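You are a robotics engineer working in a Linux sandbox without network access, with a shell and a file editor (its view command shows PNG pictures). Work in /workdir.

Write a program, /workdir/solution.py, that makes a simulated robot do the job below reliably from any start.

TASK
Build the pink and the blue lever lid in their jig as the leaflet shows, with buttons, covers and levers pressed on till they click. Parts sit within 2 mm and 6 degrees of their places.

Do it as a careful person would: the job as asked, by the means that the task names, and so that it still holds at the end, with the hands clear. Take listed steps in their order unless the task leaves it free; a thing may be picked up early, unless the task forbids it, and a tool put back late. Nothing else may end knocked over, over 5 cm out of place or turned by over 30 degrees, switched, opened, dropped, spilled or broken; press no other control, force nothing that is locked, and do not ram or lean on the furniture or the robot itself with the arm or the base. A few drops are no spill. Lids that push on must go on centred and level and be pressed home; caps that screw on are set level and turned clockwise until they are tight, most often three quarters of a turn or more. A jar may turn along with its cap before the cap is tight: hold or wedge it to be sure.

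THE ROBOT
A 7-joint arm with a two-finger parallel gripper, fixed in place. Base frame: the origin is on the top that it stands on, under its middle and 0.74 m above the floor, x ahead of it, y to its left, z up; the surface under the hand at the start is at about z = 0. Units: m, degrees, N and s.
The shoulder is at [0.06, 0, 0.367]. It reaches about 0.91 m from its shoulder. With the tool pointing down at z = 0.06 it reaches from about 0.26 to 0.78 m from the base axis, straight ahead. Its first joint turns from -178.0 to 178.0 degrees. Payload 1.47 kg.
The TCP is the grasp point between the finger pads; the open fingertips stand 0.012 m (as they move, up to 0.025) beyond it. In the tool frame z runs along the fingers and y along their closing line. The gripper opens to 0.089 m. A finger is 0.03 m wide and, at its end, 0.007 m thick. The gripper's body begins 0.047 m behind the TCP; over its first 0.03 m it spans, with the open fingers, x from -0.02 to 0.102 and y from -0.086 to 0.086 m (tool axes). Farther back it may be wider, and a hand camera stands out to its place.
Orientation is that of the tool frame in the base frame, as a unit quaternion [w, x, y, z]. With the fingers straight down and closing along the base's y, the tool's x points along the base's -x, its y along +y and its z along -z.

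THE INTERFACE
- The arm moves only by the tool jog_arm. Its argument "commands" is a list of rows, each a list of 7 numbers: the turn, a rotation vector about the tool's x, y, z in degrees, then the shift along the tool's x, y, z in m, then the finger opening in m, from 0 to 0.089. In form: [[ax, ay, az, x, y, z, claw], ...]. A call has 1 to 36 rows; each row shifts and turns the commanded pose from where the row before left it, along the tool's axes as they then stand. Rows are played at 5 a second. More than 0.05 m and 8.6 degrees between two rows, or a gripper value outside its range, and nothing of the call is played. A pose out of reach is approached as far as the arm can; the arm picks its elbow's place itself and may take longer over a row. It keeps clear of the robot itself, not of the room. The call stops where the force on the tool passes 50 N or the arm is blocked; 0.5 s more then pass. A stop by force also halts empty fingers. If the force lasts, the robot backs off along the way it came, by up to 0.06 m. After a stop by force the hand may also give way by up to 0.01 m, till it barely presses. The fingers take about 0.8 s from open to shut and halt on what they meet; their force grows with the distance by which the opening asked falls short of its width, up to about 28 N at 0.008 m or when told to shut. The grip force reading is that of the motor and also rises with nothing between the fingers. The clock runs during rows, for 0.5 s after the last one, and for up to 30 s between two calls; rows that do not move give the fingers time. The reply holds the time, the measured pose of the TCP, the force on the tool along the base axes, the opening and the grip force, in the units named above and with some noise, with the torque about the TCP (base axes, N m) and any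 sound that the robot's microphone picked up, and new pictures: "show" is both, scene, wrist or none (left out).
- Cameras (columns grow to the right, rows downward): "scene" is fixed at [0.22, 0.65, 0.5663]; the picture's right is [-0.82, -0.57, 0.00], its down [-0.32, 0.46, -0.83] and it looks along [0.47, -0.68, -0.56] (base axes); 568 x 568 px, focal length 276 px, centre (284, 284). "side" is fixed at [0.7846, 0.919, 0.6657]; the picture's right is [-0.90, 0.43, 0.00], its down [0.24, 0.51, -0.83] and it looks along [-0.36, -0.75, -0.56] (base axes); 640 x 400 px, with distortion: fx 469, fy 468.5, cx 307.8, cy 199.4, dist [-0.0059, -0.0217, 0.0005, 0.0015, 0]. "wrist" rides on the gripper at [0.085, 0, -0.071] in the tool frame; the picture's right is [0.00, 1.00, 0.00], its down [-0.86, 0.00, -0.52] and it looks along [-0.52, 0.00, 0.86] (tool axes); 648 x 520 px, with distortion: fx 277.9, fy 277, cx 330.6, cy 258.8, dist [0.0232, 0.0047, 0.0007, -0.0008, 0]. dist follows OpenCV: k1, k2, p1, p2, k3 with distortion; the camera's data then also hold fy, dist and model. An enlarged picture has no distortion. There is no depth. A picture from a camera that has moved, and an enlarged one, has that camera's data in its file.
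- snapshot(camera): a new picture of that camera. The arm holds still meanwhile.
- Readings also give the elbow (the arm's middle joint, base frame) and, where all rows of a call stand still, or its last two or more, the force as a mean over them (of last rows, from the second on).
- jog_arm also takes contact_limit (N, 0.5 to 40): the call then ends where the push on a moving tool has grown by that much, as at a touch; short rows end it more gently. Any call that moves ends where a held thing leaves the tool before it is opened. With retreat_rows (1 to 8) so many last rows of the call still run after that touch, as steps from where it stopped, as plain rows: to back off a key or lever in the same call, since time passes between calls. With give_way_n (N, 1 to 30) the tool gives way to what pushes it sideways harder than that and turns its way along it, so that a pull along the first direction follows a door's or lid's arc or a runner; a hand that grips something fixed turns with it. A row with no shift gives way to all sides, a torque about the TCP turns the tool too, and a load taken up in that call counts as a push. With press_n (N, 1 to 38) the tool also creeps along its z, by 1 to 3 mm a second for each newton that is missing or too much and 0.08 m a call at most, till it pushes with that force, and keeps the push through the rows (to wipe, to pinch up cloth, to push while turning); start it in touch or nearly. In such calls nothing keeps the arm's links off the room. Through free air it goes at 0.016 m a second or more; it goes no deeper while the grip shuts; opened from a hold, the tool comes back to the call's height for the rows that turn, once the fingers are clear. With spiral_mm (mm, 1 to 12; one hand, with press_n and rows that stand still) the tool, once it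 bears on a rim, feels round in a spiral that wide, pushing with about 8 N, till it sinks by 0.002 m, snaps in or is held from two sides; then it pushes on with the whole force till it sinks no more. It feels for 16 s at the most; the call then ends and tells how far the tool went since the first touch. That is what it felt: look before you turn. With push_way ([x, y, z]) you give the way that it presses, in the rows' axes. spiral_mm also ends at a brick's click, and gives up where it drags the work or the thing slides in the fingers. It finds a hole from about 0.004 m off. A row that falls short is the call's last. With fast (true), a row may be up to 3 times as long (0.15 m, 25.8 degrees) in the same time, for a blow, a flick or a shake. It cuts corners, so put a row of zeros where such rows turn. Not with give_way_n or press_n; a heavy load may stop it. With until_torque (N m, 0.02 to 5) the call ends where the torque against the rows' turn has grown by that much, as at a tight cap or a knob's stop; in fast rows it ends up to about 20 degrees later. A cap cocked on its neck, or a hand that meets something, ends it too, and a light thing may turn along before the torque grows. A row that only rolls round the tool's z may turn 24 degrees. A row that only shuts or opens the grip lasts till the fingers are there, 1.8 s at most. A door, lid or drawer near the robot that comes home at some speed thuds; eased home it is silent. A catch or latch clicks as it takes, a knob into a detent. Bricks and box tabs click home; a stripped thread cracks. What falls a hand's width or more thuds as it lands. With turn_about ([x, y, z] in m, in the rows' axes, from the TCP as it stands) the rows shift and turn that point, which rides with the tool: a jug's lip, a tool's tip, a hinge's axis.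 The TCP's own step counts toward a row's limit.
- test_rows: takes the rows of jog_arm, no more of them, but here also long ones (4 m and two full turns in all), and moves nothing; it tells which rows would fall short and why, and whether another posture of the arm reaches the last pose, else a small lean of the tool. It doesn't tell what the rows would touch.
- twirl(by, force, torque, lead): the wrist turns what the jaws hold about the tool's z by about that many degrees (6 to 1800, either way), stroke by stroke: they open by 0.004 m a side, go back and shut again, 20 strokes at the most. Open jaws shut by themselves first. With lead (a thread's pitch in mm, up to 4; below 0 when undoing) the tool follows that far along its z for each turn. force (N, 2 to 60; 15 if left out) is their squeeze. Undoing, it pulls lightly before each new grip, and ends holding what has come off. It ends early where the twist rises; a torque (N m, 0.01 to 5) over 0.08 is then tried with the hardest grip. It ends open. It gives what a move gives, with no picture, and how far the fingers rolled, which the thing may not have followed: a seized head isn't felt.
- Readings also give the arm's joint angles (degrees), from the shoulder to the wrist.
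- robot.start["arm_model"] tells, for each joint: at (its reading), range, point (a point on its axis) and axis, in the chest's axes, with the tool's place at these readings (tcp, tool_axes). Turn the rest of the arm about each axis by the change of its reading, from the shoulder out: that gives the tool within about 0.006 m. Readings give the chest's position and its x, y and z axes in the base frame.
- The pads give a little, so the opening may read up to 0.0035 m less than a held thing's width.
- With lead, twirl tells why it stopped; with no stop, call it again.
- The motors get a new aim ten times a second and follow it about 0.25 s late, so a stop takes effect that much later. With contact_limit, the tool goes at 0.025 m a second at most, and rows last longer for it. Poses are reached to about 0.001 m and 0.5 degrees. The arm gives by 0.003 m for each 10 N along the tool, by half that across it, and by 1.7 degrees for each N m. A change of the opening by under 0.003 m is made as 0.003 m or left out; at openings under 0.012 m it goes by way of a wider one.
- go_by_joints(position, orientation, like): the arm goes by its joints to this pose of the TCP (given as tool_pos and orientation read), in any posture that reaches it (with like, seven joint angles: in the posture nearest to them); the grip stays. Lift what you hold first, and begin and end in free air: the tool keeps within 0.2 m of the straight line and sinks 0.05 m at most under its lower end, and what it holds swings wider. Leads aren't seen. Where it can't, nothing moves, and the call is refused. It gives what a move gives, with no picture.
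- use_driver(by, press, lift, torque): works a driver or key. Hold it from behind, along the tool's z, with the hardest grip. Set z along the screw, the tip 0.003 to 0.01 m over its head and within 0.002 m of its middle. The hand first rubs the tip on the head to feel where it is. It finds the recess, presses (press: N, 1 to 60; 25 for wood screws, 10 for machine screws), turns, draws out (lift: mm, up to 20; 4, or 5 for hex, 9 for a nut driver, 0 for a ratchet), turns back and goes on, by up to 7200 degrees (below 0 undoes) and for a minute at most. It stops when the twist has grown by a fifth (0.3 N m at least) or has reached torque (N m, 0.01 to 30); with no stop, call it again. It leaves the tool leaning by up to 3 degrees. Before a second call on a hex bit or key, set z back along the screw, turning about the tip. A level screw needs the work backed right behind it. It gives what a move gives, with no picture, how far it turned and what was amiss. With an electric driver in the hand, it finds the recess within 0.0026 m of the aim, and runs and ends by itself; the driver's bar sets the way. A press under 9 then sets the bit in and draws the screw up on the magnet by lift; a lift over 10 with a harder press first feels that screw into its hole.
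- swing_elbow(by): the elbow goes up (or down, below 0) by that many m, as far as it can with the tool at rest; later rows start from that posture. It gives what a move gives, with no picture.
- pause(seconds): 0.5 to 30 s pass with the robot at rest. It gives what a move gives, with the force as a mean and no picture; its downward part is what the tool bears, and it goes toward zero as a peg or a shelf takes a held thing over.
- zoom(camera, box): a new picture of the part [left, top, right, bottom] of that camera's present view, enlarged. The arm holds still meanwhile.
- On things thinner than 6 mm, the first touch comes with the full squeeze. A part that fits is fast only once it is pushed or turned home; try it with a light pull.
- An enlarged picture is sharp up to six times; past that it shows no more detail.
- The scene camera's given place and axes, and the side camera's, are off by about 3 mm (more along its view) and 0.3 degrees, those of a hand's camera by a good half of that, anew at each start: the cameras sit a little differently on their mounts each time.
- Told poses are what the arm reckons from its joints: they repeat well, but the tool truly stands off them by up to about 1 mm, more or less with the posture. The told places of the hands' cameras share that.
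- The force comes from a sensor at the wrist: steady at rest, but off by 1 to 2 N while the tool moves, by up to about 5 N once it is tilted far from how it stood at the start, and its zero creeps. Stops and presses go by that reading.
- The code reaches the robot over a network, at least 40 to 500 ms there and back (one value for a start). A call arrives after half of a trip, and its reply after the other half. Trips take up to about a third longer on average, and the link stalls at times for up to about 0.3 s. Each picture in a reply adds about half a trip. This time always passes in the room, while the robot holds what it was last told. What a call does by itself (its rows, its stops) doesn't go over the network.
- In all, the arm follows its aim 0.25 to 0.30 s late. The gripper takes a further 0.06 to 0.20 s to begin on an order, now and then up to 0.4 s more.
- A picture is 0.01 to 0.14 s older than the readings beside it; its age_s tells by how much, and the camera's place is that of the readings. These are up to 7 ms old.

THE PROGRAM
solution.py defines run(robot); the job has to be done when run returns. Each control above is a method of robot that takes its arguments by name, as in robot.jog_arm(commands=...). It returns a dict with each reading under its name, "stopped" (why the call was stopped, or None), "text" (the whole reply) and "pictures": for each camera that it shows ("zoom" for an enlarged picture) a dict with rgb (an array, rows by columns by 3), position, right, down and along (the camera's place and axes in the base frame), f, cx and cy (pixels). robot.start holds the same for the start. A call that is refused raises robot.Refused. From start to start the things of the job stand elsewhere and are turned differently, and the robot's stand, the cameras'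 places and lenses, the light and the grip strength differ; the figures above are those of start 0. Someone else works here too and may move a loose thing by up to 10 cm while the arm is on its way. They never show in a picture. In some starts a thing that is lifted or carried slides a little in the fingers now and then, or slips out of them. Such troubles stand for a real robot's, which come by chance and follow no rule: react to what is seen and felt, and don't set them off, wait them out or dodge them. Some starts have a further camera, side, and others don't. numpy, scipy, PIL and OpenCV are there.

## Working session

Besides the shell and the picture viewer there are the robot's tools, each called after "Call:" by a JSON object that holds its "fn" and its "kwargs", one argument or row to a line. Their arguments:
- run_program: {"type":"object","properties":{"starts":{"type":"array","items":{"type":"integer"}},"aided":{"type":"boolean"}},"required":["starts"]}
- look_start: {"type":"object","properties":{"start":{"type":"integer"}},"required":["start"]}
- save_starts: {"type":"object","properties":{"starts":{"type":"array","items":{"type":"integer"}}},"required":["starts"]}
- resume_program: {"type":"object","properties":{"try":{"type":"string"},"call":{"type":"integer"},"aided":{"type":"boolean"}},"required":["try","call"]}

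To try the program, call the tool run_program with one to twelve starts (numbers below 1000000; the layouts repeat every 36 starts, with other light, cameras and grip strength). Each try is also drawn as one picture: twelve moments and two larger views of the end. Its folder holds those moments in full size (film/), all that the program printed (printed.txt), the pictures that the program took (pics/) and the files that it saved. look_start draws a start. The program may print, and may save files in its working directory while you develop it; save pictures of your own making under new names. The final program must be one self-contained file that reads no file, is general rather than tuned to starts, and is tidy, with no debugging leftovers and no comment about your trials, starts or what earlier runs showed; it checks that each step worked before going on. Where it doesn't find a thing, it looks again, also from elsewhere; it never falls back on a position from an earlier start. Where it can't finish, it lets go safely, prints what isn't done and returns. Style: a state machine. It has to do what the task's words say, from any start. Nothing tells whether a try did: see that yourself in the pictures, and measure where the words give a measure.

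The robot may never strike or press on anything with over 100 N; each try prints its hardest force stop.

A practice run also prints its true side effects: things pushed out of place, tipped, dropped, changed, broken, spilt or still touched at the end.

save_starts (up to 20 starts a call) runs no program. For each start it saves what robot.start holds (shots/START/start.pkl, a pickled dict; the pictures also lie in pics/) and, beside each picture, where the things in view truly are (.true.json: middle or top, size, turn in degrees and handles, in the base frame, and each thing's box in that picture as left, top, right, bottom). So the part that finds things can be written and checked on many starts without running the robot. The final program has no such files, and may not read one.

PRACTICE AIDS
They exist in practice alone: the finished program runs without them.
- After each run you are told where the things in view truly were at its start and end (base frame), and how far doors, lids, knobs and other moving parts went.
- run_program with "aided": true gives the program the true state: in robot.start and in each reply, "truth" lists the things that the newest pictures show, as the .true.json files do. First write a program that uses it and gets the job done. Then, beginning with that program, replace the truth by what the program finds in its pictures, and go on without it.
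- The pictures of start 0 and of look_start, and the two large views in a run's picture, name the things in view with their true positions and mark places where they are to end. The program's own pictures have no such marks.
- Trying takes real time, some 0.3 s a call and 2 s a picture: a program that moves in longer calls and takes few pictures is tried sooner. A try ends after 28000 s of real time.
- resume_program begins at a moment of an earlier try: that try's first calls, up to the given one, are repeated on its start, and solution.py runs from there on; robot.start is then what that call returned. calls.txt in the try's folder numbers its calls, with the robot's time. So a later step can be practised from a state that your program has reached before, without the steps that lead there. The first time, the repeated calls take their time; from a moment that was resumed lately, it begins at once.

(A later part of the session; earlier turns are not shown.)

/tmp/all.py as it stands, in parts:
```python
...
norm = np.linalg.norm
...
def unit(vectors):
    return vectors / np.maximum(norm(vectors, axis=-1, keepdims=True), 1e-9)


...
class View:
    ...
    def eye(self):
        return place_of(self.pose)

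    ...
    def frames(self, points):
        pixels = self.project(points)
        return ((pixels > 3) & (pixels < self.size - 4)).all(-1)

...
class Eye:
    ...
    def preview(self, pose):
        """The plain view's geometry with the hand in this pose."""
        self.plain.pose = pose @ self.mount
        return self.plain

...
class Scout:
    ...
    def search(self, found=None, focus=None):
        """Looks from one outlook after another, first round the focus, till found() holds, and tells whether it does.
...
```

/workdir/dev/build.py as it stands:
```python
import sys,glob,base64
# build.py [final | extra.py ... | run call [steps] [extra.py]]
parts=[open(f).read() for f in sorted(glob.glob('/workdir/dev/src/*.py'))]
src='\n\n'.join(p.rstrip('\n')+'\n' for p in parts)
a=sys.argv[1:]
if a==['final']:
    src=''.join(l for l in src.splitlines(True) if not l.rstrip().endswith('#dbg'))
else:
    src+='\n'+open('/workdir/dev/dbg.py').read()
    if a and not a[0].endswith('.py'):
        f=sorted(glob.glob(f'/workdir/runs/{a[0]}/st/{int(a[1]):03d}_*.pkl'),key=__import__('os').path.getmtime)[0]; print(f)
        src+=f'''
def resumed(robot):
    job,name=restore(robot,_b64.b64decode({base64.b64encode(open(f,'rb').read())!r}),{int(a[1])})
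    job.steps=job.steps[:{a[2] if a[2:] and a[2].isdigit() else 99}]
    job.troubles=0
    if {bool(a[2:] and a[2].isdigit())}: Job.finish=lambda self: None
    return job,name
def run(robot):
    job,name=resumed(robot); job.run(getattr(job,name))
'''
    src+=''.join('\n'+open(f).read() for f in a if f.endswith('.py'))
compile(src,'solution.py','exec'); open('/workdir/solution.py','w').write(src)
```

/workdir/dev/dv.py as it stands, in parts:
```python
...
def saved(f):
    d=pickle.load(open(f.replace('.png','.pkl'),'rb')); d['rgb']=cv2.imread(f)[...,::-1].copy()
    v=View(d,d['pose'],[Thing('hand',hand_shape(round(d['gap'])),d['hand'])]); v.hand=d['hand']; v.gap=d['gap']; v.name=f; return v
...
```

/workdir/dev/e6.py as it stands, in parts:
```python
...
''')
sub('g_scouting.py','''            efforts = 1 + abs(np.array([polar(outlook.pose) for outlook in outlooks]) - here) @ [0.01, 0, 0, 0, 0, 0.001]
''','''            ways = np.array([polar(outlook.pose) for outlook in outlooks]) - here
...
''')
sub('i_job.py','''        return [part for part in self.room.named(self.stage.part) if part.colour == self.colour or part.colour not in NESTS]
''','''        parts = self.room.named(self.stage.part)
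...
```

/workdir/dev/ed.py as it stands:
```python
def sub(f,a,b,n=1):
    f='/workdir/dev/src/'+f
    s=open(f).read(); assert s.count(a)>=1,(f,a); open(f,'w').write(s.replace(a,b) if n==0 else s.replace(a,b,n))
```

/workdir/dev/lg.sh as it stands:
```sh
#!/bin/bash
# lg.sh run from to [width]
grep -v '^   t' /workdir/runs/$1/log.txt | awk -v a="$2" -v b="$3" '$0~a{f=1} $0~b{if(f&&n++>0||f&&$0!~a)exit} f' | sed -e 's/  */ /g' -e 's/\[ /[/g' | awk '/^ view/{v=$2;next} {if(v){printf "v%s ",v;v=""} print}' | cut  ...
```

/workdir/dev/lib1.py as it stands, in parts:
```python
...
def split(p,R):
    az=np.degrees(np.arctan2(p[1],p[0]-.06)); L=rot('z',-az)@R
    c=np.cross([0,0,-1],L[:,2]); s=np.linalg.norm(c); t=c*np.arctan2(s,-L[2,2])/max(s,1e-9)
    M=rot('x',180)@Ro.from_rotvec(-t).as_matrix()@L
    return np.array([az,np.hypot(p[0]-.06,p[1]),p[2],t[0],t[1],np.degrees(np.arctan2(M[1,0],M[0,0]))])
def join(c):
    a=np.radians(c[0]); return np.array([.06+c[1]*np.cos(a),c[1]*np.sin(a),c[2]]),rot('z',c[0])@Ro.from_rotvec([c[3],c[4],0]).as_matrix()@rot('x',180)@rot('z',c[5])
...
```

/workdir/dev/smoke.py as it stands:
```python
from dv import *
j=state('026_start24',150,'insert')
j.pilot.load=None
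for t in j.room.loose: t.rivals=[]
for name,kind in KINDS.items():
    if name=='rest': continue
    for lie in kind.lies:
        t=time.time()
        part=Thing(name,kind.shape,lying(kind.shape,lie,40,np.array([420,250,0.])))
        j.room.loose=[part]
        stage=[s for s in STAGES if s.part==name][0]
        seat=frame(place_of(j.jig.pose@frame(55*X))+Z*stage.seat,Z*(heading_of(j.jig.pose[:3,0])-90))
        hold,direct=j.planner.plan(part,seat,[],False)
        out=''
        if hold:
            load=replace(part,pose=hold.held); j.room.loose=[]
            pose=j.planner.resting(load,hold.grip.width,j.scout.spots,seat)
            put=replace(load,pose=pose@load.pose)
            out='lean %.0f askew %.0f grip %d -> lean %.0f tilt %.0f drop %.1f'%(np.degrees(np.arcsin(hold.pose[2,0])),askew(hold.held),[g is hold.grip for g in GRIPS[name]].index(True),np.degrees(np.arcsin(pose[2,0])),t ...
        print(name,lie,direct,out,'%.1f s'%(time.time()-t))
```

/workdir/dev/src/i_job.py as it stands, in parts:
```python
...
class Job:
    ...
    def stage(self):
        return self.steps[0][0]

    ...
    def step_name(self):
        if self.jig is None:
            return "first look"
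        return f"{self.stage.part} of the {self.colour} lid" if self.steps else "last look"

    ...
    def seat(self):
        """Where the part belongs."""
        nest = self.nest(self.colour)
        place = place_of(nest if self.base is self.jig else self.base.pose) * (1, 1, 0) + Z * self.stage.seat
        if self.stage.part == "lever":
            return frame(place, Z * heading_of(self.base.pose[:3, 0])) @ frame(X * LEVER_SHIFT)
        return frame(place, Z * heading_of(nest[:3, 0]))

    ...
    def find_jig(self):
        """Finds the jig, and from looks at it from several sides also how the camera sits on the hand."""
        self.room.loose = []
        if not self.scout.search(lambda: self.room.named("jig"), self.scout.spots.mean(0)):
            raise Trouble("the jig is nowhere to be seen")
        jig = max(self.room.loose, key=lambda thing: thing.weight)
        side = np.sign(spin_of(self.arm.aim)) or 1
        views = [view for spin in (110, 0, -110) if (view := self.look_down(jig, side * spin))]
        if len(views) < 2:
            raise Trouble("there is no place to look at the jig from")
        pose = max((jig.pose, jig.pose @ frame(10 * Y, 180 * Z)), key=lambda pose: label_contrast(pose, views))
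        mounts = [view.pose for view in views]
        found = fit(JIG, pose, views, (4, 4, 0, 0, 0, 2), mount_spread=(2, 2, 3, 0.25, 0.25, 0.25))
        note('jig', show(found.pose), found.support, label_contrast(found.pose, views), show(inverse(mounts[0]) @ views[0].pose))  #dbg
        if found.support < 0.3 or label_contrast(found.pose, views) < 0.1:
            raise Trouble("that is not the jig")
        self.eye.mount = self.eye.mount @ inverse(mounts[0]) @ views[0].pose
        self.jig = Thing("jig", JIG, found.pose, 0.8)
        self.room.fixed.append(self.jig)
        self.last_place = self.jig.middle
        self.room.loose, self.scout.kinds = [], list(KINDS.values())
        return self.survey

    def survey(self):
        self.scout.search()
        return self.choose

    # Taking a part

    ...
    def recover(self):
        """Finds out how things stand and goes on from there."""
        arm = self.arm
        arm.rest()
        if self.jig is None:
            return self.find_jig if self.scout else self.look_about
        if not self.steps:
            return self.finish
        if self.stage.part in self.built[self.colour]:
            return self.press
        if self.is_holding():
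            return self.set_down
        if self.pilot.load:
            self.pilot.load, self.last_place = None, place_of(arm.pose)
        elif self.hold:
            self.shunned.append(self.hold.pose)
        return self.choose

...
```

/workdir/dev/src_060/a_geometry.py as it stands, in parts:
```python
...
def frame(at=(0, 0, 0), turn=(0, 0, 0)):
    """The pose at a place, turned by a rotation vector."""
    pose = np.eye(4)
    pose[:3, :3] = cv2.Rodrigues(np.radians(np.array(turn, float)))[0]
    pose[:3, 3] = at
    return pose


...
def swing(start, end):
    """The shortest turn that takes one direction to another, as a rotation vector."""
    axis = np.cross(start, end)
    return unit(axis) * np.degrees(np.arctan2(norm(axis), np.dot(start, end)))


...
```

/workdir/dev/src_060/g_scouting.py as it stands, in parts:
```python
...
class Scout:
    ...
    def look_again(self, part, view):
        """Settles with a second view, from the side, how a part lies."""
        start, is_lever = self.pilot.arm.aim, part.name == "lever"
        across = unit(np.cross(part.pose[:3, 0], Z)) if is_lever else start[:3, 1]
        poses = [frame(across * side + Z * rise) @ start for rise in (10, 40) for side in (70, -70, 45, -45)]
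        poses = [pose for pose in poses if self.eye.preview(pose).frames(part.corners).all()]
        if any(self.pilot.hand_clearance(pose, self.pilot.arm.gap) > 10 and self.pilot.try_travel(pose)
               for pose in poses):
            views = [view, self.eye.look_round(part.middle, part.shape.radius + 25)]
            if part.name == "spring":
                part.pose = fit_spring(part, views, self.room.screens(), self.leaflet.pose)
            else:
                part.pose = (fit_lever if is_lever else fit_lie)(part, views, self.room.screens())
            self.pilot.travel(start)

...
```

```bash
cd /workdir/dev; ./lg.sh 063_start95 'STATE choose lever pink' 'ZZZ' 230 | head -90
```

```text
STATE choose lever pink 869 s call 448
plan lever [361.1 25. 2. -6.6 -2.5 -127.3] [8.3 321. 31.1 -19.5 20.1 44.2] open 24.8 cost 11.9 False
STATE approach lever pink 869 s call 448
v69  seen lever pale [357.2 21.2 3.1 -0.1 0.8 -127.4] (471, 0.86, 1.0, 0.45) w4.0; doubts [384. 57.]
v70  stereo [360.3 25.2 2.7 -5.6 -2.9 -127.3] 0.66; [66. 63. 24. 13. 17. 13. 16. 16. 14. 30. 23. 15.]
plan lever [360.3 25.2 2.7 -5.6 -2.9 -127.3] [8.4 320.3 31.8 -19.5 20.1 44.2] open 24.8 cost 12.7 False
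STATE grasp lever pink 879 s call 457
grasped 18.0 [-0.4 0. 0.5 -0. -0. -0.2]
STATE set_down lever pink 884 s call 461
 way Turnover(lean=np.float64(-22.94443072660279), roll=0, tilt=0, cost=0)
v71  seen lever pale [462.7 118.9 0.5 2.6 0.5 -73.8] (1115, 0.91, 1.0, 0.61) w3.0; doubts [558. 147.]
v72  stereo [462.4 118.9 2.7 -3. -4.3 -73.4] 0.50; [50. 47. 42. 24. 29. 30. 23. 31. 30. 37. 39. 37.]
STATE choose lever pink 898 s call 474
plan lever [462.4 118.9 2.7 -3. -4.3 -73.4] [20.2 420.5 27.8 0. 0. -93.7] open 31.8 cost 1.1 True
STATE approach lever pink 898 s call 474
v73  seen lever pale [462.1 119. 1.6 -3.3 -4. -73.5] (913, 0.9, 1.0, 0.6) w3.8; doubts
v74  stereo [462.1 118.7 2.5 -5.5 -3. -73.5] 0.53; [52. 53. 52. 17. 9. 19. 15. 18. 19. 40. 35. 35.]
plan lever [462.1 118.7 2.5 -5.5 -3. -73.5] [20.2 420.3 27.4 0. 0. -93.9] open 31.8 cost 1.1 True
STATE grasp lever pink 906 s call 483
grasped 18.0 [0.2 -0.3 -0.5 0.1 0.1 -0.2]
STATE carry lever pink 910 s call 486
STATE line_up lever pink 912 s call 488
v75 held [-0. 0.1 -0.1] [0. -0.8 0.2] 0.51
base cover [0.5 -0.3 0. ] [0. 0. -0.1] 0.52
STATE insert lever pink 914 s call 490
hook at 0.4 [-0.6 0.2 1.4]
insert 0 height 61.8 off [-1.2 0.8 0.6 -0.1 0.3 0. ]
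STATE straighten lever pink 925 s call 495
STATE release lever pink 925 s call 495
v76 seated [0.1 1.6 -0.1 -0. -7.8 -0.2] 0.49 234
STATE press lever pink 928 s call 499
pressed 1 force 16.9 [0.4 0.9 -0.8]
STATE next_step lever pink 946 s call 509
STATE choose lever blue 946 s call 509
plan lever [168.3 -109.4 1.6 -5.4 -2.3 -121.1] [-45.5 151. 26.3 -6.9 27.1 14.3] open 79.8 cost 26.5 False
STATE approach lever blue 947 s call 509
v77  seen lever pale [169.3 -109.9 2.5 -6.3 -3.3 -120.7] (741, 0.83, 1.0, 0.6) w4.0; doubts
v78  stereo [177.2 -112.2 15. -87.5 156.7 -0.6] 0.69; [63. 68. 54. 44. 65. 12. 47. 0. 0. 26. 69. 31.]
plan lever [177.2 -112.2 15. -87.5 156.7 -0.6] [-43.8 161.5 32.2 -5.9 27.4 12.1] open 79.8 cost 47.1 False
STATE grasp lever blue 958 s call 518
grasped 0.0 [0.1 0.3 -0.3 -0.1 -0. -0.2]
TROUBLE the fingers did not close on it 
STATE recover lever blue 963 s call 523
STATE choose lever blue 964 s call 524
plan lever [177.2 -112.2 15. -87.5 156.7 -0.6] [-43.8 161.5 32.2 -5.9 27.4 12.1] open 79.8 cost 61.1 False
STATE approach lever blue 964 s call 524
v79  seen doubts [158. -100.]
 follow [177.2 -112.2 15. -87.5 156.7 -0.6] 0.00
TROUBLE it is no longer where it was 
STATE recover lever blue 966 s call 526
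STATE choose lever blue 967 s call 527
v80  seen rest black [154.3 -280.9 0. 0. 0. -44.8] (1740, 0.86, 1.0, 0.52) w2.0; lever pale [151.5 -99. 0.9 -5.6 -1.8 -138.3] (982, 0.82, 1.0, 0.57) w1.5; doubts
STATE inspect lever blue 975 s call 531
v81  seen rest black [153.5 -280.5 0. 0. 0. -45. ] (1257, 0.74, 1.0, 0.46) w2.0; doubts [151. -101.]
 follow [150.8 -100.6 0.9 -5.6 -1.8 -138.4] 0.58
STATE choose lever blue 982 s call 534
TROUBLE the hand cannot get at it 
STATE recover lever blue 984 s call 534
STATE choose lever blue 986 s call 535
v82  seen doubts [151. -101.] [153. -281.]
v83  seen rest black [153.6 -280.5 0. 0. 0. 134.9] (1253, 0.74, 1.0, 0.47) w2.0; doubts [151. -101.]
v84  seen doubts [153. -101.]
v85  seen lever pale [152.4 -101.4 1.6 -5.9 -3.4 -138.5] (1043, 0.93, 0.82, 0.64) w1.7; doubts
STATE inspect lever blue 1003 s call 546
v86  seen rest black [153.6 -279.5 0. 0. 0. -45. ] (1258, 0.75, 1.0, 0.48) w2.0; doubts [151. -100.]
 follow [151.2 -99.8 1.6 -5.9 -3.4 -138.3] 0.62
STATE choose lever blue 1011 s call 551
TROUBLE the hand cannot get at it 
STATE recover lever blue 1012 s call 551
STATE choose lever blue 1014 s call 552
v87  seen doubts [151. -100.] [153. -280.]
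v88  seen rest black [153.6 -279.5 0. 0. 0. 135. ] (1254, 0.74, 1.0, 0.46) w2.0; doubts [151. -100.]
v89  seen doubts [152. -101.]
v90  seen lever pale [151.7 -101.6 1.4 -6.1 -3.4 -138.5] (1027, 0.93, 0.81, 0.64) w1.6; doubts
STATE inspect lever blue 1031 s call 563
v91  seen rest black [153.9 -279.5 0. 0. 0. 134.9] (1255, 0.75, 1.0, 0.46) w2.1; doubts [151. -100.]
 follow [151.6 -100. 1.4 -6.1 -3.4 -138.3] 0.60
STATE choose lever blue 1039 s call 568
TROUBLE the hand cannot get at it 
STATE recover lever blue 1040 s call 568
STATE choose lever blue 1042 s call 569
v92  seen doubts [151. -100.] [154. -280.]
v93  seen rest black [153.9 -279.5 0. 0. 0. 134.9] (1246, 0.74, 1.0, 0.47) w2.0; doubts [151. -100.]
v94  seen doubts [153. -101.]
v95  seen lever pale [152.5 -101.6 1.5 -6. -3.2 -138.5] (1042, 0.92, 0.82, 0.64) w1.7; doubts
STATE inspect lever blue 1059 s call 580
v96  seen rest black [153.3 -280.4 0. 0. 0. -44.9] (1257, 0.74, 1.0, 0.45) w2.1; doubts [151. -100.]
 follow [150.8 -100.5 1.5 -6. -3.3 -138.3] 0.60
STATE choose lever blue 1066 s call 585
TROUBLE the hand cannot get at it 
```

```bash
cd /workdir/dev; python3 vv.py 063_start95 77 78 79 86; cat vv.py; grep -n "lever pale" ../runs/063_start95/log.txt | head -5 | cut -c1-400
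```

```text
# vv.py run v1 v2 ... : sheet of saved views
import sys,cv2,numpy as np
from dv import sheet
ims=[]
for n in sys.argv[2:]:
    im=cv2.imread(f'/workdir/runs/{sys.argv[1]}/v{int(n):03d}.png'); s=400/im.shape[1]
    im=cv2.resize(im,None,fx=s,fy=s,interpolation=cv2.INTER_AREA); cv2.putText(im,n,(3,14),0,.5,(0,255,255),1,cv2.LINE_AA); ims.append(im)
sheet(ims,3)
26:  seen cover pink [ 450.5   19.    -0.    -0.    -0.  -131.7] (3224, 0.93, 1.0, 0.71) w1.4; stopper pink [414.2 196.8   0.    0.    0.    0. ] (2472, 0.94, 1.0, 0.61) w1.5; stopper blue [385.8 -38.3   0.    0.    0.    0. ] (2453, 0.99, 1.0, 0.59) w1.4; valve pale [300.4 -65.8   0.    0.    0.    0. ] (1097, 0.99, 1.0, 0.59) w1.6; lever pale [ 361.1   25.     2.    -6.6   -2.5 -127.3] (995, 0.8
60:  seen cover blue [ 183.2 -197.3   -0.     0.     0.    69. ] (3016, 0.79, 1.0, 0.62) w1.4 (old); rest black [ 153.2 -280.6    0.     0.     0.   -45.1] (1409, 0.79, 1.0, 0.43) w1.7; valve pale [301.4 -63.2   0.    0.    0.    0. ] (974, 0.88, 1.0, 0.62) w1.2; lever pale [ 171.6 -105.    -3.    -3.4   -2.1 -121.3] (749, 0.83, 0.98, 0.72) w1.2; spring wire [242.8 -98.7   0.    0.    0.  150. ] (
91:  seen cover blue [ 182.9 -197.8   -0.     0.     0.    69.4] (3137, 0.82, 1.0, 0.51) w1.6 (old); rest black [ 154.1 -281.     0.     0.     0.   135.1] (1746, 0.87, 1.0, 0.49) w2.0; lever pale [ 168.3 -109.4    1.6   -5.4   -2.3 -121.1] (961, 0.83, 1.0, 0.55) w1.5; seal orange [ 286.1 -156.1    0.     0.     0.     0. ] (753, 0.9, 1.0, 0.62) w1.4 (old); valve pale [300.5 -64.    0.    0.    0.
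742:  seen lever pale [ 357.2   21.2    3.1   -0.1    0.8 -127.4] (471, 0.86, 1.0, 0.45) w4.0; doubts [384.  57.]
766:  seen lever pale [462.7 118.9   0.5   2.6   0.5 -73.8] (1115, 0.91, 1.0, 0.61) w3.0; doubts [558. 147.]
```

View /tmp/a.png

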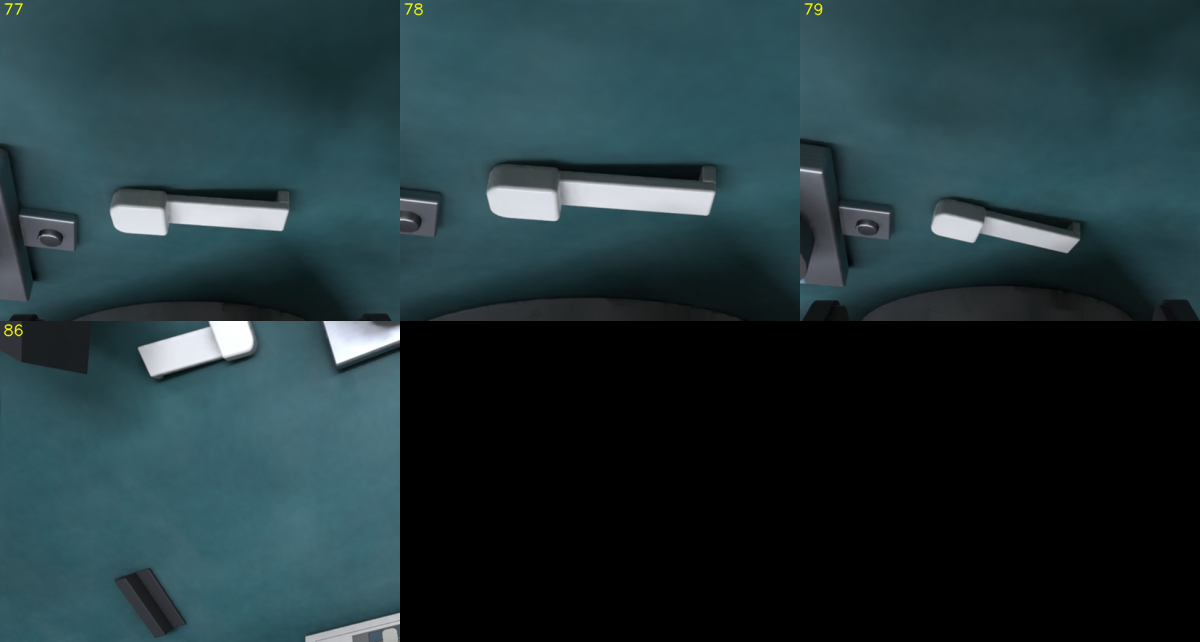

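```bash
cd /workdir/dev; cat dv.py | head -60; cat > par.py <<'EOF'
import glob,re,sys,pickle,numpy as np
from dv import *
for d in sorted(sum((glob.glob(f'/workdir/runs/{a}*') for a in sys.argv[1:]),[])):
    views=[]
    for l in open(d+'/log.txt'):
        if l.strip().startswith('view'): views.append(int(l.split()[1]))
        if l.strip().startswith('stereo'):
            nums=[float(x) for x in re.findall(r'-?\d+\.?\d*',l)]
            p=np.array(nums[:3]); sc=np.array(nums[7:19])
            e=[saved(f'{d}/v{v:03d}.png').eye for v in views[-2:]]
            a=np.degrees(np.arccos(unit(e[0]-p)@unit(e[1]-p)))
            s=sc.reshape(4,3).max(1); best=s.argmax(); 
            print(d.split('/')[-1],views[-1],'par %.0f'%a,'dist %.0f'%norm(e[0]-p),'face',best,'margin',s[best]-np.delete(s,best).max(),sc.astype(int))
EOF
python3 par.py 058 060 063 > /tmp/par.txt; sort -k10 -n /tmp/par.txt | head -30; awk '{print $4}' /tmp/par.txt | sort -n | uniq -c
```

```text
import json,glob,sys,pickle,time,os
_src=''.join(open(f).read() for f in sorted(glob.glob('/workdir/dev/src/*.py')))
exec(compile(_src,'/tmp/all.py','exec')); open('/tmp/all.py','w').write(_src)
np.set_printoptions(precision=2,suppress=True,linewidth=200)
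def picture(f):
    j=json.load(open(f.replace('.png','.json'))); j['rgb']=cv2.imread(f)[...,::-1].copy()
    return j
def load(f,mount=SAME):
    v=View(picture(f)); v.told=v.pose; v.pose=v.pose@mount; return v
def overlay(view,items,sc=1.0,text=None,col=(0,255,0)):
    im=cv2.resize(view.rgb[...,::-1],None,fx=sc,fy=sc,interpolation=cv2.INTER_AREA if sc<1 else cv2.INTER_CUBIC).copy()
    items=[t if isinstance(t,Thing) else Thing('',*t) for t in items]
    for k,t in enumerate(items):
        P,n=sight_lines(view,t.shape,t.pose,[it for j,it in enumerate(items) if j!=k])
        for u in view.project(P): cv2.circle(im,tuple(int(a) for a in ((u+.5)*sc-.5)*16),9,col,-1,cv2.LINE_AA,4)
    if text: cv2.putText(im,str(text),(3,14),0,.5,(0,255,255),1,cv2.LINE_AA)
    return im
def sheet(ims,cols=3,out='/tmp/a.png'):
    h=max(i.shape[0] for i in ims); w=max(i.shape[1] for i in ims); cols=min(cols,len(ims))
    S=np.zeros((h*((len(ims)+cols-1)//cols),w*cols,3),np.uint8)
    for k,i in enumerate(ims): S[k//cols*h:k//cols*h+i.shape[0],k%cols*w:k%cols*w+i.shape[1]]=i
    cv2.imwrite(out,S)
def show(T): return np.r_[place_of(T),turn_of(T)].round(2)
CAM=np.eye(4); CAM[:3,:3]=Rotation.from_matrix(np.array([[0,1,0],[-0.8563,0,-0.5165],[-0.5165,0,0.8563]]).T).as_matrix(); CAM[:3,3]=(85,0,-71)
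def hand_of(v): return v.told@inverse(CAM)
def trace(*a): pass
def start(i): return pickle.load(open(f'/workdir/shots/{i}/start.pkl','rb'))
class Dummy:
    class Refused(Exception): pass
    def __init__(s,i): s.start=start(i)
def saved(f):
    d=pickle.load(open(f.replace('.png','.pkl'),'rb')); d['rgb']=cv2.imread(f)[...,::-1].copy()
    v=View(d,d['pose'],[Thing('hand',hand_shape(round(d['gap'])),d['hand'])]); v.hand=d['hand']; v.gap=d['gap']; v.name=f; return v
_d=open('/workdir/dev/dbg.py').read(); _keep=(show,trace)
exec(_d[:_d.index('def run(')]); show,trace=_keep
def note(*a): print(*a)
def state(run,call,name='*'):
    f=sorted(glob.glob(f'/workdir/runs/{run}/st/{call:03d}_{name}.pkl'),key=os.path.getmtime)[0]
    return restore(Dummy(0),open(f,'rb').read(),call)[0]
063_start95 78 par 5 dist 151 face 3 margin 1.0 [63 68 54 44 65 12 47  0  0 26 69 31]
063_start104 55 par 21 dist 184 face 0 margin 6.0 [54 51 51 19 22 24 23 24 23 46 48 40]
058_start71 75 par 21 dist 179 face 0 margin 7.0 [51 49 49 20 22 23 22 23 22 41 44 42]
058_start78 65 par 24 dist 174 face 3 margin 7.0 [46 42 42 23 24 27 21 26 29 52 53 53]
063_start103 60 par 21 dist 180 face 0 margin 8.0 [49 48 44 23 25 31 25 25 21 40 41 34]
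058_start74 67 par 21 dist 166 face 0 margin 11.0 [29 60 60 24 28 25 20 23 25 29 49 48]
058_start78 71 par 23 dist 175 face 3 margin 11.0 [42 41 37 24 23 29 23 27 28 53 50 50]
063_start95 72 par 14 dist 277 face 0 margin 11.0 [50 47 42 24 29 30 23 31 30 37 39 37]
058_start73 63 par 13 dist 277 face 0 margin 12.0 [69 66 51 29 32 22 29 34 34 53 57 56]
058_start78 60 par 19 dist 191 face 0 margin 12.0 [51 52 52 16 17 18 19 21 20 40 33 31]
063_start118 69 par 8 dist 262 face 0 margin 13.0 [35 70 71 23 32 25 21 28 33 33 57 58]
063_start95 74 par 22 dist 166 face 0 margin 13.0 [52 53 52 17  9 19 15 18 19 40 35 35]
060_start88 68 par 14 dist 277 face 0 margin 14.0 [69 66 66 26 32 32 27 29 28 55 54 53]
060_start94 74 par 19 dist 191 face 0 margin 14.0 [58 57 56 21 21 22 22 25 18 44 42 33]
058_start73 61 par 23 dist 162 face 2 margin 15.0 [24 16 21 23 30 25 39 45 26 23 21 21]
058_start81 63 par 22 dist 166 face 0 margin 15.0 [60 59 59 18 19 21 18 16 21 45 42 42]
060_start92 60 par 19 dist 192 face 0 margin 15.0 [50 58 58 19 22 22 21 20 16 35 43 38]
058_start74 70 par 21 dist 168 face 0 margin 16.0 [64 65 65 21 26 24 19 25 22 46 49 46]
058_start76 60 par 20 dist 184 face 0 margin 16.0 [50 60 60 22 26 20 19 23 23 40 44 44]
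058_start78 63 par 20 dist 186 face 3 margin 16.0 [39 27 26 17 21 19 18 18 16 55 54 53]
058_start78 74 par 21 dist 174 face 1 margin 16.0 [24 26 22 44 49 32 33 23 21 24 23 20]
058_start79 64 par 23 dist 155 face 0 margin 16.0 [64 63 63 18 21 26 18 24 24 48 47 46]
060_start88 56 par 15 dist 272 face 0 margin 16.0 [40 68 68 22 13 27 21 26 26 36 52 52]
060_start91 56 par 22 dist 164 face 0 margin 16.0 [62 61 61 19 11 21 16 21 22 46 39 40]
060_start92 62 par 19 dist 194 face 0 margin 16.0 [68 67 67 21 27 22 21 27 26 52 48 42]
063_start101 64 par 14 dist 279 face 0 margin 16.0 [75 71 71 27 29 27 25 29 27 59 57 56]
063_start104 57 par 19 dist 184 face 0 margin 16.0 [59 55 55 25 25 24 22 28 27 43 42 32]
063_start83 63 par 22 dist 165 face 0 margin 16.0 [62 61 61 19 23 23 17 26 26 46 44 43]
063_start99 53 par 22 dist 165 face 0 margin 16.0 [55 56 56 18 15 21 16 19 21 40 39 38]
058_start71 77 par 20 dist 179 face 0 margin 17.0 [56 52 52 24 27 21 23 28 24 39 38 32]
      1 5
      1 8
      1 13
      4 14
      2 15
     39 19
     15 20
     13 21
     23 22
      7 23
      3 24
```

```bash
cd /workdir/dev; python3 - <<'EOF'
from ed import sub
sub('g_scouting.py', '''        start, is_lever = self.pilot.arm.aim, part.name == "lever"
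        across = unit(np.cross(part.pose[:3, 0], Z)) if is_lever else start[:3, 1]
        poses = [frame(across * side + Z * rise) @ start for rise in (10, 40) for side in (70, -70, 45, -45)]
        poses = [pose for pose in poses if self.eye.preview(pose).frames(part.corners).all()]
''', '''        def parallax(pose):
            return min(15, norm(swing(unit(view.eye - part.middle), unit(self.eye.preview(pose).eye - part.middle))))
        start, is_lever = self.pilot.arm.aim, part.name == "lever"
        across = unit(np.cross(part.pose[:3, 0], Z)) if is_lever else start[:3, 1]
        poses = [frame(across * side + Z * rise) @ start for rise in (10, 40, 70) for side in (70, -70, 45, -45)]
        poses = [pose for pose in poses if self.eye.preview(pose).frames(part.corners).all()]
        poses.sort(key=parallax, reverse=True)
''')
EOF
grep -n "def swing" -A6 src/a_geometry.py; ./lg.sh 063_start101 'STATE choose cover blue' 'STATE grasp cover blue' 200 | head; echo; grep -B22 -A8 "TROUBLE a move ended early (the arm was blocked" ../runs/063_start102/log.txt | sed 's/  */ /g' | cut -c1-200; echo;  ./lg.sh 063_start103 'STATE choose spring blue' 'STATE choose button' 200 | head -60
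```

```text
65:def swing(start, end):
66-    """The shortest turn that takes one direction to another, as a rotation vector."""
67-    axis = np.cross(start, end)
68-    return unit(axis) * np.degrees(np.arctan2(norm(axis), np.dot(start, end)))
69-
70-
71-def compass(angles):
STATE choose cover blue 574 s call 341
plan cover [365.3 -352.6 -0. -0. -0. -151.3] [-49.1 466.4 30.8 -0. -0. 47.8] open 74 cost 0.2 True
STATE approach cover blue 574 s call 341
TROUBLE there is no free way to it 
STATE recover cover blue 594 s call 341
STATE choose cover blue 601 s call 342
plan cover [365.3 -352.6 -0. -0. -0. -151.3] [-49.1 466.4 30.8 0. 0. -132.2] open 74 cost 2.1 True
STATE approach cover blue 601 s call 342
v54  seen cover blue [366.1 -352.3 0. -0. -0. -151.3] (2981, 0.83, 1.0, 0.53) w3.7; doubts
plan cover [366.1 -352.3 0. -0. -0. -151.3] [-49. 466.7 30.8 0. 0. -132.3] open 74 cost 0.3 True

 view 8
 seen button red [415.3 232. 0. 0. 0. 0. ] (222, 0.88, 1.0, 0.65) w3.8; doubts [474. 195.] [492. 304.]
 t50.4 [ 11.8 650.7 300.3 0.2 -0. 79.8] J [ 12. 39. 0. 67. 0. 75. -80.] F [0.2 0.2 0.4] g88.8 
 t51.9 [ 11.8 650.4 300.1 0.2 -0. 79.9] J [ 12. 38. 0. 67. 0. 74. -80.] F [0.1 0.2 0.1] g88.8 
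 view 9
 seen cover pink [595.6 165.1 -0. 0. 0. -56.6] (3414, 0.9, 1.0, 0.67) w1.7; rest black [684. 180.3 0. 0. 0. 134.8] (1558, 0.89, 1.0, 0.46) w1.7; valve pale [599.4 51.7 0. 0. 0. 0. ] (1003, 0.99, 1.0, 
 t59.0 [ 11.8 650.4 300.1 0.2 -0. 79.9] J [ 12. 38. 0. 67. 0. 74. -80.] F [0.2 0.2 0. ] g88.8 
 view 10
 seen cover pink [595.5 165.1 -0. 0. 0. -56.5] (3380, 0.89, 1.0, 0.65) w2.2; rest black [683.9 180.2 0. 0. 0. 134.9] (1571, 0.9, 1.0, 0.51) w2.2; doubts [690. 290.]
 t63.9 [ 42. 650.3 299.4 -0.1 0.2 79.9] J [ 42. 39. -0. 67. -0. 75. -80.] F [ 0. 0.1 -0.2] g88.8 
 t65.4 [ 41.9 650.2 300. -0. -0. 80. ] J [ 42. 38. 0. 67. 0. 75. -80.] F [-0.1 0.1 0.1] g88.8 
 view 11
 seen button red [413.5 232.1 0. 0. 0. 0. ] (235, 0.96, 1.0, 0.7) w1.4 (old); spring wire [490.1 305.1 0. 0. 0. 0. ] (179, 0.86, 1.0, 0.47) w1.4; doubts [466. 191.]
 t69.8 [-10.7 529.9 329.5 0.2 0. 80.1] J [-12. 11. 1. 102. -0. 66. -80.] F [0.2 0.8 0. ] g88.8 
 t72.8 [-63. 380.4 300.1 0. 0.1 80.1] J [-62. -15. -1. 137. -0. 58. -80.] F [ 0.1 0.1 -0.1] g88.8 
 t74.3 [-63. 380.2 300. 0. 0.1 80.1] J [-62. -15. -1. 137. -0. 58. -80.] F [ 0. 0.2 -0.2] g88.8 
 view 12
 seen rest black [ 260. -245.5 0. 0. 0. 134.9] (1575, 0.89, 1.0, 0.47) w1.7 (old); seal orange [ 256.3 -182.7 0. 0. 0. 0. ] (1033, 0.97, 1.0, 0.66) w1.7 (old); button red [ 284.5 -371.7 0. 0. 0. 0. ] 
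 t78.3 [-63. 380.2 300. 0. 0.1 80.1] J [-62. -15. -1. 137. -0. 58. -80.] F [ 0. 0.2 -0.3] g88.8 
 view 13
 seen cover blue [ 350.9 -308.5 -0. 0. 0. 149. ] (3360, 0.84, 1.0, 0.59) w2.8; rest black [ 259.9 -245.5 0. 0. 0. -45.1] (1562, 0.87, 1.0, 0.51) w2.5 (old); button red [ 284.5 -371.8 0. 0. 0. 0. ] (19
 t83.2 [-95.6 217.8 319.7 -12.4 19.2 45.1] J [-81. -32. -4. 146. -10. 88. -31.] F [-0.1 -0.2 -0.2] g88.8 the arm was blocked (arm near the robot's body); the commanded pose is now the measured one 
TROUBLE a move ended early (the arm was blocked (arm near the robot's body); the commanded pose is now the measured one) 
STATE recover valve pink 153 s call 39
 t84.7 [-95.6 218. 319.7 -12.4 19.2 45.2] J [-81. -32. -4. 146. -10. 88. -31.] F [-0.1 -0.1 0. ] g88.8 
STATE choose valve pink 154 s call 40
plan valve [502.9 -9.2 0. 0. 0. 0. ] [ -1.2 443. 48.7 -0. -0. 41.2] open 21 cost 0.4 True
STATE approach valve pink 155 s call 40
 t87.8 [-95.8 218.3 319.8 -12.5 19.2 45.5] J [-81. -32. -4. 146. -10. 88. -32.] F [-0.1 -0.1 0. ] g20.8 
 t89.9 [-46.3 327.9 323.5 -4.9 10.6 41.4] J [-40. -18. -3. 135. -5. 75. -36.] F [0.5 0.4 0. ] g20.8 
 t91.9 [ -1.1 442.8 319.6 -0.3 -0.1 41.2] J [ -3. -5. 2. 123. -0. 61. -41.] F [0.1 0.6 0. ] g20.8 

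STATE choose spring blue 399 s call 191
plan spring [402.9 -166.2 0. -0. -0. -150. ] [-25.7 381.5 33.8 12.8 -5.8 -114.3] open 26.5 cost 5.7 True
STATE approach spring blue 399 s call 191
v40  seen spring wire [402.6 -166.3 -0. 0. 0. -30. ] (182, 0.82, 1.0, 0.39) w4.0; doubts [348. -174.]
plan spring [402.6 -166.3 -0. 0. 0. -30. ] [-25.8 381.3 33.8 12.8 -5.7 -114.2] open 26.5 cost 4.2 True
STATE grasp spring blue 406 s call 196
grasped 12.9 [-0.5 -0.3 -0.2 -0. -0.1 -0.1]
STATE carry spring blue 410 s call 199
STATE line_up spring blue 413 s call 201
v41 held [-1. 0.3 1.6] [-0.2 -3.9 0. ] 0.50
base stopper [0.2 -0.8 0. ] [0. 0. 0.] 0.54
STATE insert spring blue 415 s call 203
insert 0 height 56.4 off [0.4 -0. 23.1 0. 0.1 69.9]
STATE carry spring blue 420 s call 206
STATE line_up spring blue 420 s call 206
v42 held [-0. -0.1 -0.1] [-0. -0.9 0. ] 0.51
base stopper [0.1 0.3 0. ] [0. 0. 0.] 0.52
STATE insert spring blue 422 s call 208
insert 1 height 56.2 off [1. 0.2 22.9 -0.1 0.1 69.9]
TROUBLE it does not go in 
STATE recover spring blue 426 s call 212
STATE set_down spring blue 427 s call 213
 way Turnover(lean=np.int64(-9), roll=0, tilt=np.int64(0), cost=np.float64(0.010852473721445918))
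v43  seen spring wire [444. 48.1 -0. -0. -0. -90. ] (171, 0.81, 1.0, 0.42) w4.0; doubts
STATE choose spring blue 438 s call 220
plan spring [444. 48.1 -0. -0. -0. -90. ] [7.1 387. 30.9 -0. 0. -87.1] open 26.5 cost 0.2 True
STATE approach spring blue 438 s call 220
v44  seen spring wire [443.7 48.2 -0. -0. -0. -150. ] (164, 0.83, 1.0, 0.45) w4.0; doubts
plan spring [443.7 48.2 -0. -0. -0. -150. ] [7.2 386.7 30.9 -0. 0. -87.2] open 26.5 cost 0.0 True
STATE grasp spring blue 441 s call 223
grasped 12.6 [0. -0.3 -0.1 0.1 0.1 0. ]
STATE carry spring blue 445 s call 226
STATE line_up spring blue 446 s call 228
v45 held [-0.1 0.1 -0. ] [0. -3. -0.2] 0.56
base stopper [-0.2 -0.1 0. ] [0. 0. 0.] 0.55
STATE insert spring blue 448 s call 230
insert 0 height 40.1 off [-0. -0.2 6.8 0.1 -0.1 -90. ]
STATE release spring blue 452 s call 233
v46 seated [0.5 -0. -0.1 0.1 0.3 -0. ] 0.55 102
STATE next_step spring blue 455 s call 237
```

```bash
cd /workdir/dev; grep -nE "^ *(3[5-9]|40)\b" ../runs/063_start102/calls.txt | cut -c1-420; grep -l "near the robot's body" ../runs/0[4-6]*/log.txt; grep -h "near the robot's body" ../runs/0[2-6]*/log.txt | grep "^   t" | sed 's/  */ /g' | cut -c1-130
```

```text
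35:35 74.3 s pause
36:36 74.8 s zoom
37:37 78.3 s pause
38:38 78.8 s zoom
39:39 83.2 s go_by_joints
40:40 84.7 s pause
../runs/063_start102/log.txt
 t83.2 [-95.6 217.8 319.7 -12.4 19.2 45.1] J [-81. -32. -4. 146. -10. 88. -31.] F [-0.1 -0.2 -0.2] g88.8 the arm was blocked (arm 
```

```bash
cd /workdir/dev; python3 - <<'EOF'
from ed import sub
sub('i_job.py', '''        self.last_place = self.jig.middle
        self.room.loose, self.scout.kinds''', '''        self.room.loose, self.scout.kinds''')
sub('i_job.py', '''        self.scout.search()
        return self.choose
''', '''        self.scout.search()
        self.last_place = self.jig.middle
        return self.choose
''')
sub('i_job.py', '''        if not self.steps:
            return self.finish
        if self.stage.part in''', '''        if self.last_place is None:
            return self.survey
        if not self.steps:
            return self.finish
        if self.stage.part in''')
sub('i_job.py', '''        if self.jig is None:
            return "first look"''', '''        if self.last_place is None:
            return "first look"''')
EOF
python3 - <<'EOF'
import glob,re,collections
import numpy as np
res=collections.defaultdict(list)
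for d in sorted(sum((glob.glob(f'/workdir/runs/{a}*') for a in ('040','043','058','060','063')),[])):
    cur=None;seat=None;ins=None
    for l in open(d+'/log.txt'):
        w=l.split()
        if l.startswith('STATE') and len(w)>4: cur=w[2]
        elif l.startswith('insert'): ins=l
        elif l.startswith('seated'): seat=[float(x) for x in re.findall(r'-?\d+\.?\d*',l)]
        elif l.startswith('pressed'):
            res[cur].append((int(w[1]),float(w[3]),d.split('/')[-1],seat[:6],ins))
for k,v in res.items():
    f=np.array([x[1] for x in v if x[0]])
    print(k,len(v),'no click',sum(x[0]==0 for x in v),'force pct',np.percentile(f,[10,50,90,97,100]))
    for x in v:
        if x[0]==0 or x[1]>36: print('   ',x[:4],' '.join(x[4].split())[9:70])
EOF
```

```text
button 114 no click 0 force pct [13.09  20.8   26.64  29.544 30.9  ]
cover 115 no click 2 force pct [ 0.5  18.5  23.72 25.56 28.1 ]
    (0, 36.0, '040_start47', [-0.2, -0.3, 1.2, -1.4, 0.3, 0.3]) height 40.5 off [-0.1 0.3 2. 0.1 -0. -0.1]
    (0, 36.3, '060_start84', [0.2, 0.0, 1.0, -1.4, 0.6, -0.2]) height 40.3 off [ 0.4 0.6 1.8 -0.2 -0.1 -0.2]
lever 117 no click 5 force pct [14.22  22.4   27.3   29.167 31.5  ]
    (0, 35.6, '040_start48', [-1.1, -0.4, -0.5, 0.0, -5.5, -0.3]) height 61.8 off [-0.3 -0.3 0.6 -0.1 0.4 -0. ]
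    (0, 36.6, '060_start92', [1.0, 0.5, -0.9, 0.0, -6.4, -0.4]) height 61.0 off [-0.7 -0. -0.2 -0.3 0.2 -0. ]
    (0, 43.4, '060_start92', [1.0, 0.5, -0.9, 0.0, -6.4, -0.4]) height 61.0 off [-0.7 -0. -0.2 -0.3 0.2 -0. ]
    (0, 46.7, '060_start92', [1.0, 0.5, -0.9, 0.0, -6.4, -0.4]) height 61.0 off [-0.7 -0. -0.2 -0.3 0.2 -0. ]
    (0, 39.0, '063_start104', [-0.3, -0.0, -0.1, -0.2, -4.8, -0.9]) height 62.1 off [0.2 0. 0.9 0.1 0.1 0. ]
```

```bash
cd /workdir/dev; for r in 060_start92 063_start104; do echo == $r; awk '/STATE press lever/{f=1} f{print} /STATE next_step/{f=0}' ../runs/$r/log.txt | sed 's/  */ /g; s/J \[[^]]*\]//' | cut -c1-130 | awk '/STATE press/{n++; buf=""} {buf=buf"\n"$0} /^pressed 0/{print buf; p=1} /^pressed 1/{if(p)print buf; p=0}' ; done | head -150
```

```text
== 060_start92

STATE press lever blue 742 s call 468
 t654.7 [ 19.6 180.6 143.1 29.4 14.1 -64.5]  F [ 0.1 -0.2 -0.4] g0.0 
 t656.4 [ 4.6 204.1 143.1 -10.4 12.4 40.4]  F [ 0.1 -0.1 -0.3] g0.0 
 t657.3 [ 4.8 203.6 112.1 -10.3 12.5 39.8]  F [ 0.1 -0.3 -0.3] g0.0 
 t659.5 [ 4.8 203.3 94.5 -10.3 12.5 39.8]  F [ 0.3 -0.3 0.7] g0.0 stopped in row 8: the force on the tool changed by as much as wa
 t660.3 [ 4.8 204.4 94. -10.3 12.4 39.9]  F [ 0.9 -0.7 2.1] g0.0 
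 t661.1 [ 4.8 204.6 93.7 -10.4 12.4 39.8]  F [ 0. -1.2 6.3] g0.0 
 t662.0 [ 4.8 204.7 93.6 -10.4 12.3 39.9]  F [ 0. -1.8 9.9] g0.0 
 t662.8 [ 4.8 204.9 93.4 -10.3 12.3 40. ]  F [-1.3 -2.3 13.9] g0.0 
 t663.7 [ 4.7 205.1 93.2 -10.1 12.1 40.1]  F [-3. 0.3 18.1] g0.0 
 t664.5 [ 4.7 205. 93.1 -10.2 12. 40. ]  F [-3.1 -3.3 24.8] g0.0 
 t665.3 [ 4.7 205. 93. -10.1 11.9 40.2]  F [-4.7 -0.8 29.1] g0.0 
 t666.2 [ 4.7 205. 93. -10. 11.8 40.2]  F [-4.2 -0.8 31.7] g0.0 
 t667.0 [ 4.7 205. 92.9 -10. 11.8 40.2]  F [-5.1 -1.5 36.3] g0.0 
pressed 0 force 36.6 [ 0.7 1.6 -0.9]

STATE press lever blue 772 s call 483
 t670.2 [ 4.4 204.6 112.3 -10.4 12.2 40.4]  F [ 0. -0.3 -0.3] g0.0 
 t672.4 [ 4.4 205.5 94.2 -10.4 12.2 40.3]  F [ 0. -0.3 1.2] g0.0 stopped in row 8: the force on the tool changed by as much as was
 t673.3 [ 4.4 205.5 94.1 -10.4 12.2 40.3]  F [-0.5 -0.5 3.2] g0.0 
 t674.1 [ 4.4 205.5 93.7 -10.3 12. 40.3]  F [-0.1 -1.4 6.9] g0.0 
 t675.0 [ 4.4 205.6 93.5 -10.3 12. 40.3]  F [-1.5 -2.1 11.5] g0.0 
 t675.8 [ 4.4 205.6 93.4 -10.3 12.1 40.3]  F [-2.3 -2.3 14.4] g0.0 
 t676.6 [ 4.3 205.7 93.2 -10.1 12.1 40.4]  F [-4.8 0.4 21.6] g0.0 
 t677.5 [ 4.4 205.6 93.1 -10.3 11.9 40.4]  F [-4. -3.2 25.5] g0.0 
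 t678.3 [ 4.3 205.7 93.1 -10.2 11.9 40.4]  F [-5.5 -0.7 29.3] g0.0 
 t679.1 [ 4.4 205.6 93. -10.1 11.7 40.5]  F [-5.2 -0.9 32.1] g0.0 
 t680.0 [ 4.3 205.7 93. -10.1 11.7 40.5]  F [-6. -1.3 36.1] g0.0 
 t680.8 [ 4.3 205.5 92.7 -10. 11.6 40.5]  F [-6.5 -2.5 43.1] g0.0 
pressed 0 force 43.4 [ 0.4 1. -0.6]

STATE press lever blue 800 s call 497
 t683.8 [ 5.5 203.6 111.7 -10.3 12.3 39.8]  F [ 0.1 0. -0.5] g0.0 
 t686.0 [ 5.4 204. 94.2 -10.3 12.1 39.9]  F [ 0.8 -0.2 1.2] g0.0 stopped in row 8: the force on the tool changed by as much as was
 t686.9 [ 5.4 204.2 94. -10.3 12.1 39.9]  F [ 0.7 -0.3 2.5] g0.0 
 t687.7 [ 5.4 204.3 93.7 -10.3 12.1 39.9]  F [-0.8 -1. 6.5] g0.0 
 t688.6 [ 5.3 204.3 93.5 -10.2 12.1 39.8]  F [-2.2 -1.3 10.9] g0.0 
 t689.4 [ 5.3 204.3 93.3 -10.2 12.1 39.8]  F [-1.8 -1.7 13.7] g0.0 
 t690.2 [ 5.3 204.4 93.2 -10. 12.1 39.8]  F [-3.4 0.9 17.8] g0.0 
 t691.1 [ 5.3 204.3 93. -10.2 12. 39.7]  F [-3.6 -3.2 24.5] g0.0 
 t691.9 [ 5.3 204.3 92.7 -10.1 11.8 39.9]  F [-5. -0.4 28.8] g0.0 
 t692.7 [ 5.3 204.3 92.6 -10. 11.7 39.9]  F [-4.8 -0.6 31.9] g0.0 
 t693.6 [ 5.3 204.3 92.6 -10. 11.7 39.9]  F [-5.6 -1.1 35.9] g0.0 
 t694.4 [ 5.3 204.3 92.5 -10. 11.5 40. ]  F [-5.1 -1.7 38.9] g0.0 
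 t695.3 [ 5.3 204.3 92.4 -9.9 11.3 40. ]  F [-5.8 -3.1 46.2] g0.0 
pressed 0 force 46.7 [ 0.6 1. -0.4]

STATE press lever blue 826 s call 512
 t698.3 [ 4.5 202.7 112.2 -10.4 12.1 40.6]  F [-0.2 -0.2 -0.3] g0.0 
 t700.5 [ 4.5 203.1 94.4 -10.5 12.1 40.8]  F [ 0.2 -0.3 1.3] g0.0 stopped in row 8: the force on the tool changed by as much as wa
 t701.3 [ 4.5 203.6 94.2 -10.4 11.9 40.8]  F [ 0.4 -0.4 2.5] g0.0 
 t702.2 [ 4.6 204. 93.9 -10.4 12. 40.7]  F [ 0. -0.4 6. ] g0.0 
 t703.0 [ 4.6 204.1 93.8 -10.4 12. 40.7]  F [-0.9 -0.8 9.8] g0.0 
 t703.9 [ 4.5 204.3 93.5 -10.2 11.9 40.8]  F [-3.6 0.6 17.7] g0.0 
 t704.7 [ 4.6 204.3 93.4 -10.4 11.7 40.8]  F [-3.1 -2.4 21. ] g0.0 
 t705.5 [ 4.5 204. 93.2 -10.3 11.8 40.8]  F [-4.3 -0.1 24.5] g0.0 
 t706.4 [ 4.5 203.8 92.5 -10.2 11.8 40.9]  F [-5.4 -0.2 26.8] g0.0 snap 
pressed 1 force 27.1 [ 1.2 0.8 -0.6]
== 063_start104

STATE press lever pink 770 s call 414
 t722.1 [ 41.6 421.5 139.6 4.9 0.4 94.1]  F [ 0.2 -0.5 -0. ] g0.0 
 t725.2 [ 34.3 428.8 139.1 -0.1 -0.1 10. ]  F [ 0.6 -0.6 -0.1] g0.0 
 t726.4 [ 34.5 429.3 109.1 -0.1 -0.1 9.9]  F [ 0.2 -0.6 0.2] g0.0 
 t728.9 [ 34.5 428.9 91.2 -0.1 -0.1 9.9]  F [ 0.3 -0.6 1. ] g0.0 stopped in row 8: the force on the tool changed by as much as was
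 t730.1 [ 34.5 428.9 91.1 -0.1 -0.1 9.9]  F [ 0.3 -0.6 2.6] g0.0 
 t731.2 [ 34.4 429.2 91. -0.1 -0.1 10. ]  F [-0.3 -1.3 5.2] g0.0 
 t732.3 [ 34.4 429.5 91.1 -0.2 -0.2 10. ]  F [-1.3 -1.3 9. ] g0.0 
 t733.5 [ 34.4 429.5 91. -0.3 -0.3 10. ]  F [-1.4 -2.8 11.2] g0.0 
 t734.6 [ 34.4 429.6 90.9 -0.2 -0.2 10. ]  F [-3.2 -2.6 13.9] g0.0 
 t735.7 [ 34.4 429.6 90.9 -0.3 -0.4 10. ]  F [-3. -1.9 15.5] g0.0 
 t736.8 [ 34.4 429.7 90.7 -0.3 -0.4 10. ]  F [-3.6 -3.9 19.8] g0.0 
 t738.0 [ 34.4 429.6 90.7 -0.3 -0.4 10. ]  F [-3.5 -3.3 21.5] g0.0 
 t739.1 [ 34.4 429.6 90.6 -0.3 -0.4 9.9]  F [-4.2 -4.2 24. ] g0.0 
 t740.3 [ 34.5 429.7 90.4 -0.3 -0.6 9.8]  F [-3.9 -3.4 25.4] g0.0 
 t741.4 [ 34.5 429.7 90.3 -0.3 -0.8 9.8]  F [-3.5 -2.8 27. ] g0.0 
 t742.5 [ 34.5 429.7 90.3 -0.3 -0.8 9.9]  F [-5.3 -4. 31.7] g0.0 
 t743.7 [ 34.5 429.7 90.3 -0.3 -0.8 9.9]  F [-4.9 -3.3 33.2] g0.0 
 t744.8 [ 34.5 429.7 90.3 -0.3 -1. 9.9]  F [-3.4 -3.6 34.3] g0.0 
 t746.0 [ 34.5 429.7 90.3 -0.3 -0.9 9.9]  F [-5.2 -4.9 39.2] g0.0 
pressed 0 force 39.0 [ 1. -0.2 -1.3]

STATE press lever blue 913 s call 494
 t857.5 [ 40.4 313.7 139.1 4.8 0.4 94.1]  F [ 0.1 -0.8 -0.1] g0.0 
 t860.5 [ 30.7 322.8 138.8 -0. -0.2 13.1]  F [ 0.3 -0.5 0. ] g0.0 
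 t861.7 [ 30.8 322.7 108.9 -0. -0.1 13.1]  F [ 0.3 -0.7 0. ] g0.0 
 t862.8 [ 30.7 323.8 109. -0. -0.2 13.3]  F [ 0.2 -0.8 -0.1] g0.0 
 t865.4 [ 30.8 324.1 91.1 -0. -0.2 13.2]  F [-0.1 -0.4 1.1] g0.0 stopped in row 8: the force on the tool changed by as much as was
 t866.5 [ 30.8 324.1 91. -0. -0.2 13.2]  F [-0.3 -0.5 2.7] g0.0 
 t867.7 [ 30.7 324.3 90.7 -0.1 -0.2 13.2]  F [-2. -1.6 8.3] g0.0 
 t868.9 [ 30.7 324.4 90.7 -0.2 -0.3 13.2]  F [-2. -1.1 10.4] g0.0 
 t870.1 [ 30.7 324.5 90.6 -0.2 -0.3 13.3]  F [-2.9 -1.1 13.2] g0.0 
 t871.2 [ 30.7 324.4 90.6 -0.2 -0.3 13.2]  F [-2.6 -2.9 15.7] g0.0 
 t872.4 [ 30.8 324.3 90.5 -0.2 -0.4 13.2]  F [-2.6 -2.4 17.7] g0.0 
 t873.5 [ 30.8 324.4 90.3 -0.2 -0.4 13.2]  F [-4.2 -3.1 23.3] g0.0 
 t874.6 [ 30.7 324.4 90.1 -0.2 -0.3 13.2]  F [-3.5 -2.4 24.8] g0.0 snap 
pressed 1 force 24.9 [ 1. -0.1 -1.1]
```

```bash
cd /workdir/dev; python3 build.py; python3 smoke.py | wc -l
```

```text
40
```

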